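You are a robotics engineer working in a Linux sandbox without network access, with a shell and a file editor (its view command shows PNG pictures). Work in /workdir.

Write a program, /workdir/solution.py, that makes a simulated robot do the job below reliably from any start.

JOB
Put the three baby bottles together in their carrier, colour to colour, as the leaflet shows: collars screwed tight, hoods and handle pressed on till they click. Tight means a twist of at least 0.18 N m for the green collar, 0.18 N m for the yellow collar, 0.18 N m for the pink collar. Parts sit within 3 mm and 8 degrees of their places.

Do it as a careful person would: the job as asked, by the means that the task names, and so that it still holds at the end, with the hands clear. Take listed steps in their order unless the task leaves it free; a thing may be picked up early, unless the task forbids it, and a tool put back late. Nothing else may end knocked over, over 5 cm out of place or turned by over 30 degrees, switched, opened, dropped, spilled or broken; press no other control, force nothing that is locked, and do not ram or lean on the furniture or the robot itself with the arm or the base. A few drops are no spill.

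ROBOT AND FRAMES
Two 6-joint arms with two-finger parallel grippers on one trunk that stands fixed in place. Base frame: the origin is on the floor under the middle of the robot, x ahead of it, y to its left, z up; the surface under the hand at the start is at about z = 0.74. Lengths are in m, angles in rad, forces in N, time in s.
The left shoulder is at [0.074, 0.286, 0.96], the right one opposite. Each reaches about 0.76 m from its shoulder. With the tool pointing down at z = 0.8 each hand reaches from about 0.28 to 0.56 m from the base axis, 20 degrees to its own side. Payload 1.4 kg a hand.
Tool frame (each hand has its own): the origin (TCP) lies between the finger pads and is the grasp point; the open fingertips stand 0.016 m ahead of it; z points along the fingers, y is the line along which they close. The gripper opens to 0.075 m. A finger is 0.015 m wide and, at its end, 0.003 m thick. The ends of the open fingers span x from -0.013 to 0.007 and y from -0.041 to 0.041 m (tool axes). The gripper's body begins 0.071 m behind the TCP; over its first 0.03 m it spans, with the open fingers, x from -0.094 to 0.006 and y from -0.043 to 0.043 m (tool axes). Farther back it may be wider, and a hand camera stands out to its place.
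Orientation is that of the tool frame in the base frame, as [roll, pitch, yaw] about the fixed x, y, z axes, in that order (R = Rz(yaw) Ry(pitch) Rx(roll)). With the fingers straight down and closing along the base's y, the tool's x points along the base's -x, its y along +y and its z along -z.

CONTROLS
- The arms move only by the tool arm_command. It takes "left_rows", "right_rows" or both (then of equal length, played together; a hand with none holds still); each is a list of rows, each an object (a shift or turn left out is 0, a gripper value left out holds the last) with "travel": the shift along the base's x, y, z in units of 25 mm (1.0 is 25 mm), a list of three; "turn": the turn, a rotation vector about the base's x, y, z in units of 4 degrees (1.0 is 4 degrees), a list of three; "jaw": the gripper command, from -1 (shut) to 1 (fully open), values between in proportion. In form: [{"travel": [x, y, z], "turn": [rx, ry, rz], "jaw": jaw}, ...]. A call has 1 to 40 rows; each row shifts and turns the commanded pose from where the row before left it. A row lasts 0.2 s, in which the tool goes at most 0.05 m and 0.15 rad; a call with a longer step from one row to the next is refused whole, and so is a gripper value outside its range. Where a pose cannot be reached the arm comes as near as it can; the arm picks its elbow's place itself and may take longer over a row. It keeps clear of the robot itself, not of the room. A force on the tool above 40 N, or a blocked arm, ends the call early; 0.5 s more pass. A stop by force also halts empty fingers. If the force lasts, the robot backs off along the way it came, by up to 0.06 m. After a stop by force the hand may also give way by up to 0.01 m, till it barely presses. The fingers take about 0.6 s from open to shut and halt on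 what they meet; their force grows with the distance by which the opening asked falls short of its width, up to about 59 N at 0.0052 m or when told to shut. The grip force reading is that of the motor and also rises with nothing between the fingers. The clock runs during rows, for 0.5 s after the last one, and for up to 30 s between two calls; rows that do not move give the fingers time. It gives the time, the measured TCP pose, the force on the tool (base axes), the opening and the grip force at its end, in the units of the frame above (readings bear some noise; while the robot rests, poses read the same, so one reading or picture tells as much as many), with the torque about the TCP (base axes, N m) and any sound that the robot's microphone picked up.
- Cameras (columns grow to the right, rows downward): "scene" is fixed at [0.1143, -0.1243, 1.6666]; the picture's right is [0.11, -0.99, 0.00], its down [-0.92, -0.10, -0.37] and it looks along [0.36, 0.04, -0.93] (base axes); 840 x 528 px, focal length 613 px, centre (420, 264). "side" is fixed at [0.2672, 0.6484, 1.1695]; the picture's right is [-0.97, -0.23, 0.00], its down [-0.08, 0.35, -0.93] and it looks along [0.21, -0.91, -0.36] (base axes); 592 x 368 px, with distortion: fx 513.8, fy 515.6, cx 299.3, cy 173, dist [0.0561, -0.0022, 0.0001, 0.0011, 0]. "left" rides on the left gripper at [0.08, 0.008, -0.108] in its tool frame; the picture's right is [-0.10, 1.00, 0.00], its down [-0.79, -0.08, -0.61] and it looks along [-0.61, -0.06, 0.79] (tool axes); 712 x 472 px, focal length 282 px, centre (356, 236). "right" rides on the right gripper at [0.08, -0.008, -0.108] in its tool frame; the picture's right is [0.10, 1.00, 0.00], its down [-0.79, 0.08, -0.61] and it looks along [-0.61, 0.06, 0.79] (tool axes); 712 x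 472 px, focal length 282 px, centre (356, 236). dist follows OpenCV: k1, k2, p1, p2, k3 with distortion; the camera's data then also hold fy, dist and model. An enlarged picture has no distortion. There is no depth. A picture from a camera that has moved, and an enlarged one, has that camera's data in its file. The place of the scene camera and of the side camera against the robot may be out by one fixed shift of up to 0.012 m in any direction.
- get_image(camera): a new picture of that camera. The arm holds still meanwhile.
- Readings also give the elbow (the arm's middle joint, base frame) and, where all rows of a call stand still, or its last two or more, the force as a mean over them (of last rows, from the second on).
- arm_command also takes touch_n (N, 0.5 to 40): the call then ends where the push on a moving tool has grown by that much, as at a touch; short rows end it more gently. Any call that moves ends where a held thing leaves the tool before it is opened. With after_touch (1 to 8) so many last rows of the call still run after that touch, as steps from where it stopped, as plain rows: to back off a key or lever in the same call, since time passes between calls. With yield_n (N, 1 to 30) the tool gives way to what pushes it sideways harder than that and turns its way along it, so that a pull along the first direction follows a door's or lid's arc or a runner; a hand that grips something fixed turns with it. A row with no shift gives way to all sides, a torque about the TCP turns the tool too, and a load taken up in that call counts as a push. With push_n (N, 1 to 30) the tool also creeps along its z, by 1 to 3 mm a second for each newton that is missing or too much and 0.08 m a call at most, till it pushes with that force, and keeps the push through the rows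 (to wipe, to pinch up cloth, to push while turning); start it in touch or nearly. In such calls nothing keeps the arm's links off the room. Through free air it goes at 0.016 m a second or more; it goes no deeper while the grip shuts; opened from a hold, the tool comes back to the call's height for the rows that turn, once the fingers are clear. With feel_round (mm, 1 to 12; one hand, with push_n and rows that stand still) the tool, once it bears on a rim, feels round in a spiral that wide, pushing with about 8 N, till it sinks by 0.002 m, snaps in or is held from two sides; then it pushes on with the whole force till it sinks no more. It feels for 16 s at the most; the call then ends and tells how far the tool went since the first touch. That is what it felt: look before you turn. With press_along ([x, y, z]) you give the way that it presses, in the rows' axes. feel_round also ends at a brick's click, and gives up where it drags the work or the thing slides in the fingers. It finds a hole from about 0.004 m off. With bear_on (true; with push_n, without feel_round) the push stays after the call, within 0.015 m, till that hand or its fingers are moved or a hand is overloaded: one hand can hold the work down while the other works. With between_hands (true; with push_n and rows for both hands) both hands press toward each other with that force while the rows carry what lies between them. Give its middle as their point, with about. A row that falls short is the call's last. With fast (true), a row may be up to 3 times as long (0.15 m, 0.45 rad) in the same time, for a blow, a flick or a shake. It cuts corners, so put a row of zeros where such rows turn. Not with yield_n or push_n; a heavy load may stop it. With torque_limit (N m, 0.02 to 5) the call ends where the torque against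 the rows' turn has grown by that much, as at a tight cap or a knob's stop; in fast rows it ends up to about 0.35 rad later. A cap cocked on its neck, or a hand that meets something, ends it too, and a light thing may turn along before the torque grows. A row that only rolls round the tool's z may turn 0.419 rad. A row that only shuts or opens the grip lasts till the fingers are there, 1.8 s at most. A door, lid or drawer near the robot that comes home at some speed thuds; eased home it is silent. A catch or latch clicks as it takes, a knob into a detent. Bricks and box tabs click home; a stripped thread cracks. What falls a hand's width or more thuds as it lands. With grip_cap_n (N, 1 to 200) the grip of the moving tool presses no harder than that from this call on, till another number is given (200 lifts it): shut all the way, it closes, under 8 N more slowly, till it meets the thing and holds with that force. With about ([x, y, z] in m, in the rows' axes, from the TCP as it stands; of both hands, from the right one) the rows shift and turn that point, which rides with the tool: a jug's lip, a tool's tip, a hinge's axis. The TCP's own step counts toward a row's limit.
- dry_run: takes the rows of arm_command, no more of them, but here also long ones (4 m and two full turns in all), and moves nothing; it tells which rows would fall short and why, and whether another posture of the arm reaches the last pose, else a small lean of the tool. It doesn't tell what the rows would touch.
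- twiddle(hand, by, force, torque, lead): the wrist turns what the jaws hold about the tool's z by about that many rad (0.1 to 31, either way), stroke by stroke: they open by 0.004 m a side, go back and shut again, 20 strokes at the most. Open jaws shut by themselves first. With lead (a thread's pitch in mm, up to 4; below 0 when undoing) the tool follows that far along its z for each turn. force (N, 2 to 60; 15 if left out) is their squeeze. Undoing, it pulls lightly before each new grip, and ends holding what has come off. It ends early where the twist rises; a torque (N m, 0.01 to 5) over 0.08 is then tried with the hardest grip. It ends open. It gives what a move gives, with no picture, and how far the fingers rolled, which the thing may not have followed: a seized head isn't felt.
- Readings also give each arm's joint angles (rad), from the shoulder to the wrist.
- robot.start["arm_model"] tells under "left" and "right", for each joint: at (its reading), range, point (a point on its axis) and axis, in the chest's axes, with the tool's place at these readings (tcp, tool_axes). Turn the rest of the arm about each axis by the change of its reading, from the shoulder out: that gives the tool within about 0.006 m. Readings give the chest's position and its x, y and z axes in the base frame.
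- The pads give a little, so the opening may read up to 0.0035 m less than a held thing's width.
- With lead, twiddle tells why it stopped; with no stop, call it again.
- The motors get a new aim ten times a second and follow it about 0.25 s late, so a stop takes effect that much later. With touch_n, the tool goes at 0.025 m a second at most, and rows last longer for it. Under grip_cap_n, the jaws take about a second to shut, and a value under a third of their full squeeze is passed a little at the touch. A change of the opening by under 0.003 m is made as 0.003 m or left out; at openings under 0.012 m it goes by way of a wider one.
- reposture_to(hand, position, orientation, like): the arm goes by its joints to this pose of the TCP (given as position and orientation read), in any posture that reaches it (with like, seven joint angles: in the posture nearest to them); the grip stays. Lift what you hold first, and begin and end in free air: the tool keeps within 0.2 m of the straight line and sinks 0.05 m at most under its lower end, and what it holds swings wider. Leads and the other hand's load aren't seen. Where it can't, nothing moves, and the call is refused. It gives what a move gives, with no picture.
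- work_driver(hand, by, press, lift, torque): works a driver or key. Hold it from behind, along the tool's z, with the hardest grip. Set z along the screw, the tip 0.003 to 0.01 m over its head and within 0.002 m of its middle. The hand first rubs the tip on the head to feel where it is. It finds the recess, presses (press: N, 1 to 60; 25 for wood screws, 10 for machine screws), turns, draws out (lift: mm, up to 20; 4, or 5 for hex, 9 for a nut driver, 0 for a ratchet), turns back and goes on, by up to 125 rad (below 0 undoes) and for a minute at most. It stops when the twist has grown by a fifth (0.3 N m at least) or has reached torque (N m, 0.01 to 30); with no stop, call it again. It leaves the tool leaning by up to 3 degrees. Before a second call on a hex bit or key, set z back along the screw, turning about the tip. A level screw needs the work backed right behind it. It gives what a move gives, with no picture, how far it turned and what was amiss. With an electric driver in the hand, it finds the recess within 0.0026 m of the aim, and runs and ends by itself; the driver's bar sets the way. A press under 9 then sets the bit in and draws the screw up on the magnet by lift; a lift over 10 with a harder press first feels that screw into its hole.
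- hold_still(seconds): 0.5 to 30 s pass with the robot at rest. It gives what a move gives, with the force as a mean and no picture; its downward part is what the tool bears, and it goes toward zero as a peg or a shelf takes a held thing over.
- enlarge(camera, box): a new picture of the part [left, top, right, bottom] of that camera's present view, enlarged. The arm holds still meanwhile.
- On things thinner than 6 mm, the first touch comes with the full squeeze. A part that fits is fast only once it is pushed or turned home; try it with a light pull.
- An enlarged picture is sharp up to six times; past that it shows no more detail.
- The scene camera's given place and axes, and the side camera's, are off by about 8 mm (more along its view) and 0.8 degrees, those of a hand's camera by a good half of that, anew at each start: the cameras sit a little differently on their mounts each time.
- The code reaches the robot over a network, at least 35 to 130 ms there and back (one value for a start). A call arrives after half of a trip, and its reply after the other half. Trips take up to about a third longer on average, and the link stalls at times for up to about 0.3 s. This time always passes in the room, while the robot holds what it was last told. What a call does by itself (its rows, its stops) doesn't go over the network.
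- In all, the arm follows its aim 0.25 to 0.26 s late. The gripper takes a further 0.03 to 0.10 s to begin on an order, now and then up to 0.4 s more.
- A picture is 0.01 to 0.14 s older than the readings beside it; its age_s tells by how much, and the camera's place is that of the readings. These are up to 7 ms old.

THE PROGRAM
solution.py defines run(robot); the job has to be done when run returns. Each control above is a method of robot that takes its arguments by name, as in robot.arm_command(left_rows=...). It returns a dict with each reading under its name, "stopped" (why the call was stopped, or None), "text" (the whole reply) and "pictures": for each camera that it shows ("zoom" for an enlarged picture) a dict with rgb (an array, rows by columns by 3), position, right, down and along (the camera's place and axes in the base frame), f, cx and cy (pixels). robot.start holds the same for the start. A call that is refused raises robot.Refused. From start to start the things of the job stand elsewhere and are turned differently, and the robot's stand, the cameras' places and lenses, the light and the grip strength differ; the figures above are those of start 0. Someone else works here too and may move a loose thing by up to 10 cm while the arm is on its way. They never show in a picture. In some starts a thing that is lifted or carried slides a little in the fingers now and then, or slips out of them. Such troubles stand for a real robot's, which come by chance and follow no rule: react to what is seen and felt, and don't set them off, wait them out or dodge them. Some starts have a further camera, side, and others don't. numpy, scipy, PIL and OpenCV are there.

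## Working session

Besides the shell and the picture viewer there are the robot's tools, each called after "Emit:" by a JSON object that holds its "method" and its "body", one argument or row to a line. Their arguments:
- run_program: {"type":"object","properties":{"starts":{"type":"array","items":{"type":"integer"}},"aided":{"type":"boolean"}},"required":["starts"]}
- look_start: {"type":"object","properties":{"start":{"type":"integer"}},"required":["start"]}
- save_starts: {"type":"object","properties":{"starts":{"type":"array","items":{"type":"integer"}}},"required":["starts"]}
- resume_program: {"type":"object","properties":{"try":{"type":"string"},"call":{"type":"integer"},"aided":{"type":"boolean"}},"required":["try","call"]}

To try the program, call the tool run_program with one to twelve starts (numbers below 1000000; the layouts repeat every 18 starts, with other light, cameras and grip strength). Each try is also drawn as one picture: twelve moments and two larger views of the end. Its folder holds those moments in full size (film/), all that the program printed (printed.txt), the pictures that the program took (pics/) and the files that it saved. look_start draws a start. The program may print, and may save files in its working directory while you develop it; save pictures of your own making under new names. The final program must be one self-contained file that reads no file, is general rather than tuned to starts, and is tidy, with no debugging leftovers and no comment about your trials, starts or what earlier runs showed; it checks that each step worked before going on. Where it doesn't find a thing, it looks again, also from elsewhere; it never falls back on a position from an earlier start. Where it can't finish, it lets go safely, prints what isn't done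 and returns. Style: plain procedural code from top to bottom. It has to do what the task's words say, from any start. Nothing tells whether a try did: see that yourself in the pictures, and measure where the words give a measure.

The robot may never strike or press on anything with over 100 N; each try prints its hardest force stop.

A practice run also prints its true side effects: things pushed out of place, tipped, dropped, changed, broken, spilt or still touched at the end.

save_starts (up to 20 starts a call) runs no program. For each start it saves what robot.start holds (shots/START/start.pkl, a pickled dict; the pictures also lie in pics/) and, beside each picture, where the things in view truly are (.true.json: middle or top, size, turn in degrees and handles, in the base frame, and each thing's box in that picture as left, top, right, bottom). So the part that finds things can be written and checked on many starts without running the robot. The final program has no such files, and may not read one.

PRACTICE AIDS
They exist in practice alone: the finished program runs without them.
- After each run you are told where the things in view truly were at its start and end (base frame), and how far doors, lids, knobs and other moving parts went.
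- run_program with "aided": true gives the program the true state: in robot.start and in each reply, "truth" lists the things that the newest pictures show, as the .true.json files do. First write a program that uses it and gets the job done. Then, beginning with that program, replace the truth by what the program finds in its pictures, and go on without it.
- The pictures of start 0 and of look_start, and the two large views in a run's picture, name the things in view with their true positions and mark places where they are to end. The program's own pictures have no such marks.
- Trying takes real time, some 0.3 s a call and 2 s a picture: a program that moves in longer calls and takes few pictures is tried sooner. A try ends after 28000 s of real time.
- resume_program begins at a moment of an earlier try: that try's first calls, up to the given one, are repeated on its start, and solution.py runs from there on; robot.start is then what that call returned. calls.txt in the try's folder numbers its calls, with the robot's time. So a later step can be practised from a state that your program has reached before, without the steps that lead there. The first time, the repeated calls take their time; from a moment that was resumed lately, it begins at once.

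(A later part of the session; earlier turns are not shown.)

```bash
cd /workdir; ls; wc -l src/*; cat /tmp/ed.py; cat src/a_base.py src/b_shapes.py
```

```text
dev
final.py
lg.sh
m.sh
pics
runs
shots
solution.py
src
src_040
src_047
src_048
src_049
src_old
start0
stub.py
view
      0 src/__pycache__
    196 src/a_base.py
    193 src/b_shapes.py
    443 src/c_estimate.py
    159 src/d_motion.py
    110 src/e_room.py
    208 src/f_find.py
    348 src/g_plan.py
    288 src/h_hands.py
    496 src/i_steps.py
   2441 total
def sub(path, a, b, n=1):
    path='/workdir/src/'+path
    s=open(path).read(); assert s.count(a)>=1,(path,a); assert n==0 or s.count(a)==1,('many',path,a); open(path,'w').write(s.replace(a,b))
def swap(path, name, new):
    """replace top-level def"""
    import re
    path='/workdir/src/'+path
    s=open(path).read(); m=re.search(r'^def '+name+r'\(.*?(?=^\S|\Z)',s.replace('def '+name+'(','def '+name+'(',1),re.S|re.M)
    i=s.index('def '+name+'('); assert i==0 or s[i-1]=='\n'
    m=re.search(r'\n\n\n(?=\S)',s[i:]); j=i+m.start() if m else len(s.rstrip('\n'))
    open(path,'w').write(s[:i]+new.strip('\n')+s[j:] if new else s[:i]+s[j+3:])
"""Assembles three baby bottles in their carrier with two arms and their cameras."""
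import itertools

import cv2
import numpy as np
from scipy.linalg import expm
from scipy.spatial import ConvexHull, cKDTree
from scipy.spatial.transform import Rotation

MM = 0.001
DEG = np.pi / 180
TABLE = 0.74
UP = np.array([0.0, 0.0, 1.0])
HANDS = ('left', 'right')
SIDE = {'left': 1, 'right': -1}
OTHER = {'left': 'right', 'right': 'left'}

def dev(*a, **k): return job['dev'](*a, **k) if 'dev' in job else None  # DEV
job = {}  # the robot, its last reply, the parts and the running estimate of where everything is


# ---------------------------------------------------------------- geometry

def unit(v):
    return v / np.maximum(np.linalg.norm(v, axis=-1, keepdims=True), 1e-12)


def rot(vector):
    return Rotation.from_rotvec(vector).as_matrix()


def rotvec(R):
    return Rotation.from_matrix(R).as_rotvec()


def skew(v):
    return np.array([[0, -v[2], v[1]], [v[2], 0, -v[0]], [-v[1], v[0], 0]])


def pose(p, R=np.eye(3)):
    T = np.eye(4)
    T[:3, :3], T[:3, 3] = R, p
    return T


def inverse(T):
    return pose(-T[:3, :3].T @ T[:3, 3], T[:3, :3].T)


def apply(T, points):
    return points @ T[:3, :3].T + T[:3, 3]


def spread(poses, points):
    """The points as each of many poses carries them."""
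    return points @ poses[:, :3, :3].transpose(0, 2, 1) + poses[:, None, :3, 3]


def raised(T, height):
    return pose(UP * height) @ T


def level(angle):
    """The level direction with this heading."""
    return np.array([np.cos(angle), np.sin(angle), 0.0])


def turn_onto(a, b):
    """The shortest turn that takes the direction a to b."""
    axis = np.cross(a, b) + [1e-9, 0, 0]
    return rot(unit(axis) * np.arctan2(np.linalg.norm(axis), a @ b))


def turn_about(point, turn):
    R = rot(turn)
    return pose(point - R @ point, R)


def screw(twist):
    """The motion that a twist (shift, turn) makes."""
    M = np.zeros((4, 4))
    M[:3, :3], M[:3, 3] = skew(twist[3:]), twist[:3]
    return expm(M)


def adjoint(T):
    """Carries twists from the frame T to the frame that T is given in."""
    A = np.zeros((6, 6))
    A[:3, :3] = A[3:, 3:] = T[:3, :3]
    A[:3, 3:] = skew(T[:3, 3]) @ T[:3, :3]
    return A


def leaning(yaw, tilt):
    """Tool axes with the fingers leaning from straight down towards the heading yaw."""
    return rot(UP * yaw) @ rot([0, -tilt, 0]) @ np.diag([-1.0, 1.0, -1.0])


def between(A, B, shares):
    """Poses on the straight way from A to B."""
    poses = np.tile(np.eye(4), (len(shares), 1, 1))
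    poses[:, :3, 3] = A[:3, 3] + np.outer(shares, B[:3, 3] - A[:3, 3])
    poses[:, :3, :3] = rot(np.outer(shares, rotvec(B[:3, :3] @ A[:3, :3].T))) @ A[:3, :3]
    return poses


def line(A, B, shift, turn):
    """Poses from A (left out) to B in steps no longer than shift and turn."""
    size = max(np.linalg.norm(B[:3, 3] - A[:3, 3]) / shift, np.linalg.norm(rotvec(B[:3, :3] @ A[:3, :3].T)) / turn)
    count = int(size) + 1
    return between(A, B, np.arange(1, count + 1) / count)


# ---------------------------------------------------------------- the arms

UPPER_ARM, FOREARM, ELBOW_BEND = 0.264, 0.2522, 0.2402
JOINT_LOW = np.array([-2.5, -1.536, 0.24, -1.536, -1.536, -2.059])
JOINT_HIGH = np.array([2.5, 2.059, 3.054, 1.536, 1.536, 2.059])


def arm_base(hand):
    return np.array([0.06, 0.3 * SIDE[hand], 0.96])


def heading(hand, point):
    x, y = (point - arm_base(hand))[:2]
    return np.arctan2(y, x)


def posture(hand, T):
    """Joint places, axes and angles for one or many tool poses, and how much farther the arm could stretch."""
    x, z, tcp = T[..., :3, 0], T[..., :3, 2], T[..., :3, 3]
    base = arm_base(hand) + 0 * tcp
    wrist = tcp - 0.1664 * z - 0.0438 * x
    out = unit((wrist - base) * [1, 1, 0])
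    across = np.cross(UP, out)
    sideways = (z * across).sum(-1)
    ahead = unit(z - sideways[..., None] * across)
    under = np.cross(across, ahead)
    shoulder, knuckle = base + 0.02 * out, wrist - 0.074 * ahead
    span = knuckle - shoulder
    length = np.linalg.norm(span, axis=-1)
    bend = np.arccos(np.clip((length ** 2 - UPPER_ARM ** 2 - FOREARM ** 2) / (2 * UPPER_ARM * FOREARM), -1, 1))
    lean = np.arctan2((span * out).sum(-1), span[..., 2]) - np.arctan2(FOREARM * np.sin(bend), UPPER_ARM + FOREARM * np.cos(bend))
    elbow = shoulder + UPPER_ARM * (np.sin(lean)[..., None] * out + np.cos(lean)[..., None] * UP)
    pitch = np.arctan2(-ahead[..., 2], (ahead * out).sum(-1)) - (lean + bend + ELBOW_BEND - np.pi / 2)
    roll = np.arctan2((np.cross(under, x) * z).sum(-1), (under * x).sum(-1))
    angles = np.stack([np.arctan2(out[..., 1], out[..., 0]), lean, bend + ELBOW_BEND, pitch, np.arcsin(sideways), roll], -1)
    return {'hand': hand, 'points': np.stack([base, shoulder, elbow, knuckle, wrist, wrist], -2), 'angles': angles,
            'stretch': UPPER_ARM + FOREARM - length, 'axes': np.stack([UP + 0 * tcp, across, across, across, -under, z], -2)}


def tool_at(hand, angles):
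    """The tool pose for one or many sets of joint angles."""
    swing, lean, elbow, pitch, sideways, roll = np.moveaxis(angles, -1, 0)[..., None]
    out = np.cos(swing) * [1, 0, 0] + np.sin(swing) * [0, 1, 0]
    across = np.cos(swing) * [0, 1, 0] - np.sin(swing) * [1, 0, 0]
    upper, fore, ahead, under = (np.sin(slope) * out + np.cos(slope) * UP for slope in
                                 (lean, lean + elbow - ELBOW_BEND, lean + elbow + pitch, lean + elbow + pitch + np.pi / 2))
    z = np.cos(sideways) * ahead + np.sin(sideways) * across
    y = np.cos(sideways) * across - np.sin(sideways) * ahead
    x, y = np.cos(roll) * under + np.sin(roll) * y, np.cos(roll) * y - np.sin(roll) * under
    tcp = arm_base(hand) + 0.02 * out + UPPER_ARM * upper + FOREARM * fore + 0.074 * ahead + 0.1664 * z + 0.0438 * x
    T = np.zeros(angles.shape[:-1] + (4, 4))
    T[..., :3, :], T[..., 3, 3] = np.stack([x, y, z, tcp], -1), 1
    return T


def within_limits(hand, angles):
    return tool_at(hand, np.clip(angles, JOINT_LOW + 0.01, JOINT_HIGH - 0.01))


def joint_twists(arm):
    return np.c_[np.cross(arm['points'], arm['axes']), arm['axes']]


def turned_by(arm, angles, T):
    """The tool pose T after each joint has turned on by the given angle."""
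    before, after = tool_at(arm['hand'], np.array([arm['angles'], arm['angles'] + angles]))
    return after @ inverse(before) @ T


def gravity_load(arm):
    """Rough torque of the arm's own weight on each joint."""
    P, A = np.moveaxis(arm['points'], -2, 0), np.moveaxis(arm['axes'], -2, 0)
    masses = ((1.0, (P[1] + P[2]) / 2, 2), (1.0, (P[2] + P[3]) / 2, 3), (0.5, P[4], 4), (1.0, P[5] + 0.025 * A[5], 6))
    return sum((np.cross(centre - P, -9.8 * mass * UP) * A).sum(-1).T * (np.arange(6) < joints) for mass, centre, joints in masses)


def read_pose(hand):
    reply = job['reply']
    return pose(reply[hand + '_position'], Rotation.from_euler('xyz', reply[hand + '_orientation']).as_matrix())


def opening(hand):
    return job['reply'][hand + '_width']
from a_base import *
# ---------------------------------------------------------------- the parts' shapes

# (radius, height) in mm, from the middle of the underside round the outside to the top or to the rim of the bore
PROFILES = {
    'bottle': [(0, 0), (21, 0), (23.3, 1.1), (24.1, 3.5), (24.1, 86.3), (23.2, 90.8), (21.2, 93.8), (18.6, 97.5), (17.6, 100),
               (17.6, 112), (14.1, 112)],
    'vent': [(0, 0), (13.1, 0), (13.8, 0.7), (13.8, 11), (17.3, 11), (17.3, 13), (8.3, 13), (8.3, 16.2), (7.5, 17), (3, 17)],
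    'teat': [(0, 0), (17.2, 0), (17.2, 2.6), (11.8, 2.6), (11.8, 8.1), (10.6, 14.5), (4.9, 24.6), (4.9, 28), (5.5, 31),
             (4.8, 34), (0, 36)],
    'collar': [(0, 0), (22.2, 0), (22.2, 10), (19.8, 10), (19.8, 17.4), (19.2, 18), (12, 18)],
    'hood': [(0, 0), (22.4, 0), (22.5, 12.2), (16, 43), (0, 43)],
    'handle': [(0, 0), (15.1, 0), (15.1, 2), (9.4, 18.2), (7.1, 18.2), (7.1, 150), (15, 161), (15, 170), (11.5, 175), (0, 175)],
    'ring': [(0, 0), (27.6, 0), (27.6, 19.6), (27.2, 20), (26, 20)],
    'peg': [(0, 0), (5.6, 0), (5.6, 16.8), (4.4, 18), (0, 18)],
}
SOFT_WIDTHS = {'teat': 22.25 * MM, 'bottle': 47.2 * MM}   # these go oval in a grip that reads less
COLOURS = ('green', 'yellow', 'pink')
PLATE = 7 * MM
RING_AT = {colour: np.array([x * MM, -19.8 * MM, PLATE]) for colour, x in zip(COLOURS, (-76, 0, 76))}
PEG_AT = np.array([0, 35.2 * MM, PLATE])
ON_BOTTLE = {'vent': 101 * MM, 'teat': 114 * MM, 'collar': 108 * MM, 'hood': 112 * MM}   # where a part's foot comes to rest
# hue in degrees and saturation, under white light
TINTS = {'green': (137, 0.52), 'yellow': (46.5, 0.75), 'pink': (335, 0.54), 'blue': (217, 0.63), 'amber': (37, 0.48),
         'pale green': (139, 0.28), 'pale yellow': (52, 0.48), 'pale pink': (333, 0.26)}


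def make_shape(profile):
    points = np.array(profile, float) * MM
    steps = np.diff(points, axis=0)
    normals = unit(np.c_[steps[:, 1], -steps[:, 0]])
    if points[-1, 0] > 0:
        normals = np.r_[normals, [[-1.0, 0.0]]]
    heights = np.linspace(0, points[:, 1].max(), 400)
    radii = np.zeros_like(heights)
    for i in np.flatnonzero(steps[:, 1] > 0):
        span = (heights >= points[i, 1]) & (heights <= points[i + 1, 1])
        radii[span] = np.maximum(radii[span], np.interp(heights[span], points[i:i + 2, 1], points[i:i + 2, 0]))
    return {'points': points, 'normals': normals, 'heights': heights, 'radii': radii, 'height': heights[-1], 'radius': radii.max(),
            'bulk': np.maximum.accumulate(radii[::-1])[::-1]}


SHAPES = {kind: make_shape(profile) for kind, profile in PROFILES.items()}


def covers(shape, foot, axis, points, eye, margin, behind=False):
    """Which points the part hides from the eye or, with behind, which points have the part as their backdrop."""
    ray = unit(eye - points) * (-1 if behind else 1)
    offset = points - foot
    z0, dz = offset @ axis, ray @ axis
    flat0, flat = offset - np.outer(z0, axis), ray - np.outer(dz, axis)
    a, b, c = np.maximum((flat * flat).sum(1), 1e-9), (flat0 * flat).sum(1), (flat0 * flat0).sum(1)
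    root = np.sqrt(np.maximum(b * b - a * (c - (shape['radius'] + max(margin, 0)) ** 2), 0))
    dz = np.where(abs(dz) < 1e-6, 1e-6, dz)
    ends = np.sort([-z0 / dz, (shape['height'] - z0) / dz], axis=0)
    enter = np.maximum(np.maximum((-b - root) / a, ends[0]), 0.5 * MM)
    leave = np.minimum(np.minimum((-b + root) / a, ends[1]), np.inf if behind else np.linalg.norm(eye - points, axis=1))
    hit = np.zeros(len(points), bool)
    k = np.flatnonzero(leave > enter)
    if len(k):
        t = enter[k, None] + (leave - enter)[k, None] * np.linspace(0.01, 0.99, 40)
        radius = np.sqrt(np.maximum(a[k, None] * t * t + 2 * b[k, None] * t + c[k, None], 0))
        hit[k] = (radius < np.interp(z0[k, None] + t * dz[k, None], shape['heights'], shape['radii']) + margin).any(1)
    return hit


def outline(shape, foot, axis, eye, gap):
    """Points on the outline that the eye sees, the way along it, the way out of the part, and which lie on the bore."""
    rise = (eye - foot) @ axis
    near = eye - foot - rise * axis + 1e-7
    distance, near = np.linalg.norm(near), unit(near)
    side = np.cross(axis, near)
    P, N = shape['points'], shape['normals']
    rows = []
    for i in range(1, len(N)):
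        if N[i - 1, 0] * N[i, 1] <= N[i - 1, 1] * N[i, 0]:
            continue
        (r, z), bore = P[i], i == len(P) - 1
        angle = np.linspace(0, 2 * np.pi, max(12, int(2 * np.pi * r / gap)), endpoint=False)
        below, above = (n[0] * (distance * np.cos(angle) - r) + n[1] * (rise - z) > 0 for n in N[i - 1:i + 1])
        angle = angle[below if bore else below != above]
        out = np.outer(np.cos(angle), near) + np.outer(np.sin(angle), side)
        n = N[i - 1] + N[i]
        rows.append(np.c_[foot + z * axis + r * out, np.cross(axis, out), -out if bore else n[0] * out + n[1] * axis, 0 * angle + bore])
    for i in range(len(P) - 1):
        if abs(N[i, 0]) < 1e-6:
            continue
        cosine = (N[i, 0] * P[i, 0] - N[i, 1] * (rise - P[i, 1])) / (N[i, 0] * distance)
        step = P[i + 1] - P[i]
        count = int(np.linalg.norm(step) / gap + 0.5)
        if abs(cosine) >= 1 or not count:
            continue
        spots = P[i] + np.outer((np.arange(count) + 0.5) / count, step)
        for sign in (-1, 1):
            out = cosine * near + sign * np.sqrt(1 - cosine ** 2) * side
            ways = np.r_[unit(step[0] * out + step[1] * axis), N[i, 0] * out + N[i, 1] * axis, 0]
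            rows.append(np.c_[foot + spots @ np.array([out, axis]), np.tile(ways, (count, 1))])
    rows = np.concatenate(rows)
    points, outward, bore = rows[:, :3], unit(rows[:, 6:9]), rows[:, 9] > 0
    keep = ~covers(shape, foot, axis, points, eye, -0.2 * MM)
    keep &= bore | ~covers(shape, foot, axis, points + 0.6 * MM * outward, eye, -0.2 * MM, behind=True)
    return {'points': points[keep], 'along': rows[keep, 3:6], 'outward': outward[keep], 'bore': bore[keep]}


def only(edge, keep):
    return {name: values[keep] for name, values in edge.items()}


# ---------------------------------------------------------------- pictures

def project(view, points):
    """Pixel places and depths of points."""
    local = (points - view['T'][:3, 3]) @ view['T'][:3, :3]
    return view['centre'] + view['f'] * local[..., :2] / np.maximum(local[..., 2:], MM), local[..., 2]


def in_picture(view, pixels, depth, border=2):
    size = np.array(view['rgb'].shape[1::-1])
    return (depth > 0.02) & ((pixels > border) & (pixels < size - 1 - border)).all(-1)


def ramp(values, low, high):
    return np.clip((values - low) / (high - low), 0, 1)


def likeness(rgb, tint, palest=0.5):
    """How well each pixel fits a tint, from 0 to 1."""
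    hsv = cv2.cvtColor(np.ascontiguousarray(rgb, np.float32), cv2.COLOR_RGB2HSV)
    hue, saturation, value = hsv[..., 0], hsv[..., 1], hsv[..., 2]
    if tint == 'black':
        return ramp(value, 0.4, 0.3)
    if tint == 'white':
        return ramp(saturation, 0.2, 0.1) * ramp(value, 0.25, 0.4)
    middle, usual = TINTS[tint]
    off = (hue - middle) * np.float32(DEG)
    along, across = saturation * np.cos(off) / usual, saturation * abs(np.sin(off))
    return ramp(along, palest, palest + 0.22) * ramp(along, 1.75, 1.4) * ramp(across, 0.11, 0.055) * ramp(value, 0.08, 0.16)


def white_of(rgb):
    """The colour that white things have in a picture of the table."""
    rgb = rgb[::4, ::4].astype(np.float32) / 255
    hsv = cv2.cvtColor(rgb, cv2.COLOR_RGB2HSV)
    usable = (hsv[..., 1] < 0.35) & (hsv[..., 2] < 0.98)
    bright = rgb[usable & (hsv[..., 2] >= np.percentile(hsv[..., 2][usable], 65))]
    return np.median(bright / bright.mean(1, keepdims=True), axis=0)


def sample(image, pixels):
    """The image's values at pixel places of any shape."""
    flat = pixels.reshape(len(pixels), -1, 2).astype(np.float32)
    values = cv2.remap(image, flat[..., 0], flat[..., 1], cv2.INTER_LINEAR, borderMode=cv2.BORDER_REPLICATE)
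    return values.reshape(pixels.shape[:-1] + image.shape[2:])


def edge_normals(view, edge):
    """Pixel places of outline points and the way out of the part in the picture."""
    pixels = project(view, edge['points'])[0]
    normals = unit(project(view, edge['points'] + 1e-4 * edge['along'])[0] - pixels)[:, ::-1] * [1, -1]
    outward = project(view, edge['points'] + 1e-4 * edge['outward'])[0] - pixels
    return pixels, normals * np.where((outward * normals).sum(1) < 0, -1, 1)[:, None]


def match_edges(view, edge, colour, reach):
    """Seeks the part's border within reach pixels of each outline point: where it lies along the normal, and how surely."""
    pixels, normals = edge_normals(view, edge)
    steps = np.arange(-int(reach) - 4, int(reach) + 5.0)
    strips = (pixels[:, None, None] + steps[:, None, None] * normals[:, None, None]
              + np.array([-1.0, 0, 1])[:, None] * (normals[:, ::-1] * [1, -1])[:, None, None])
    rgb = sample(view['rgb'], strips).mean(2)
    like = likeness(rgb, colour)
    change = np.linalg.norm(rgb[:, 2:] - rgb[:, :-2], axis=2)
    middle, offsets = change[:, 3:-3], steps[4:-4]
    inside, outside = np.maximum(like[:, 2:-6], like[:, 1:-7]), np.minimum(like[:, 6:-2], like[:, 7:-1])
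    inside = np.maximum(inside, 0.5 * likeness(rgb, colour, 0.1)[:, :-8])   # glare washes the tint out near the border
    inside = np.maximum(inside, 0.4 * ramp(rgb[:, 1:-7].max(2), 0.25, 0.15))      # and in deep shade it can't be told
    score = ((middle >= change[:, 2:-4]) & (middle > change[:, 4:-2])) * np.minimum(middle / 0.09, 1) * (0.25 + inside)
    score *= np.where(edge['bore'][:, None], 1, 1 - 0.7 * outside) * (0.7 + 0.3 * np.minimum(middle / 0.4, 1))
    score *= np.exp(-0.5 * (offsets / (0.8 * reach)) ** 2)
    rows, best = np.arange(len(pixels)), score.argmax(1)
    a, b, c = change[rows, best + 2], change[rows, best + 3], change[rows, best + 4]
    found = offsets[best] + np.clip(0.5 * (a - c) / np.minimum(a - 2 * b + c, -1e-6), -0.5, 0.5)
    sure = score[rows, best]
    return {'points': edge['points'], 'normals': normals, 'goal': (pixels * normals).sum(1) + found,
            'weight': (sure > 0.15) * np.minimum(1.5 * sure, 1)}


def misfit(view, points, match):
    """By how many pixels each point misses its border, and how a twist of the part changes that."""
    pixels, depth = project(view, points)
    normals = match['normals']
    slope = np.c_[normals * view['f'], -((pixels - view['centre']) * normals).sum(1)] / depth[:, None] @ view['T'][:3, :3].T
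    return match['goal'] - (pixels * normals).sum(1), np.c_[slope, np.cross(points, slope)]wc: src/__pycache__: Is a directory
```

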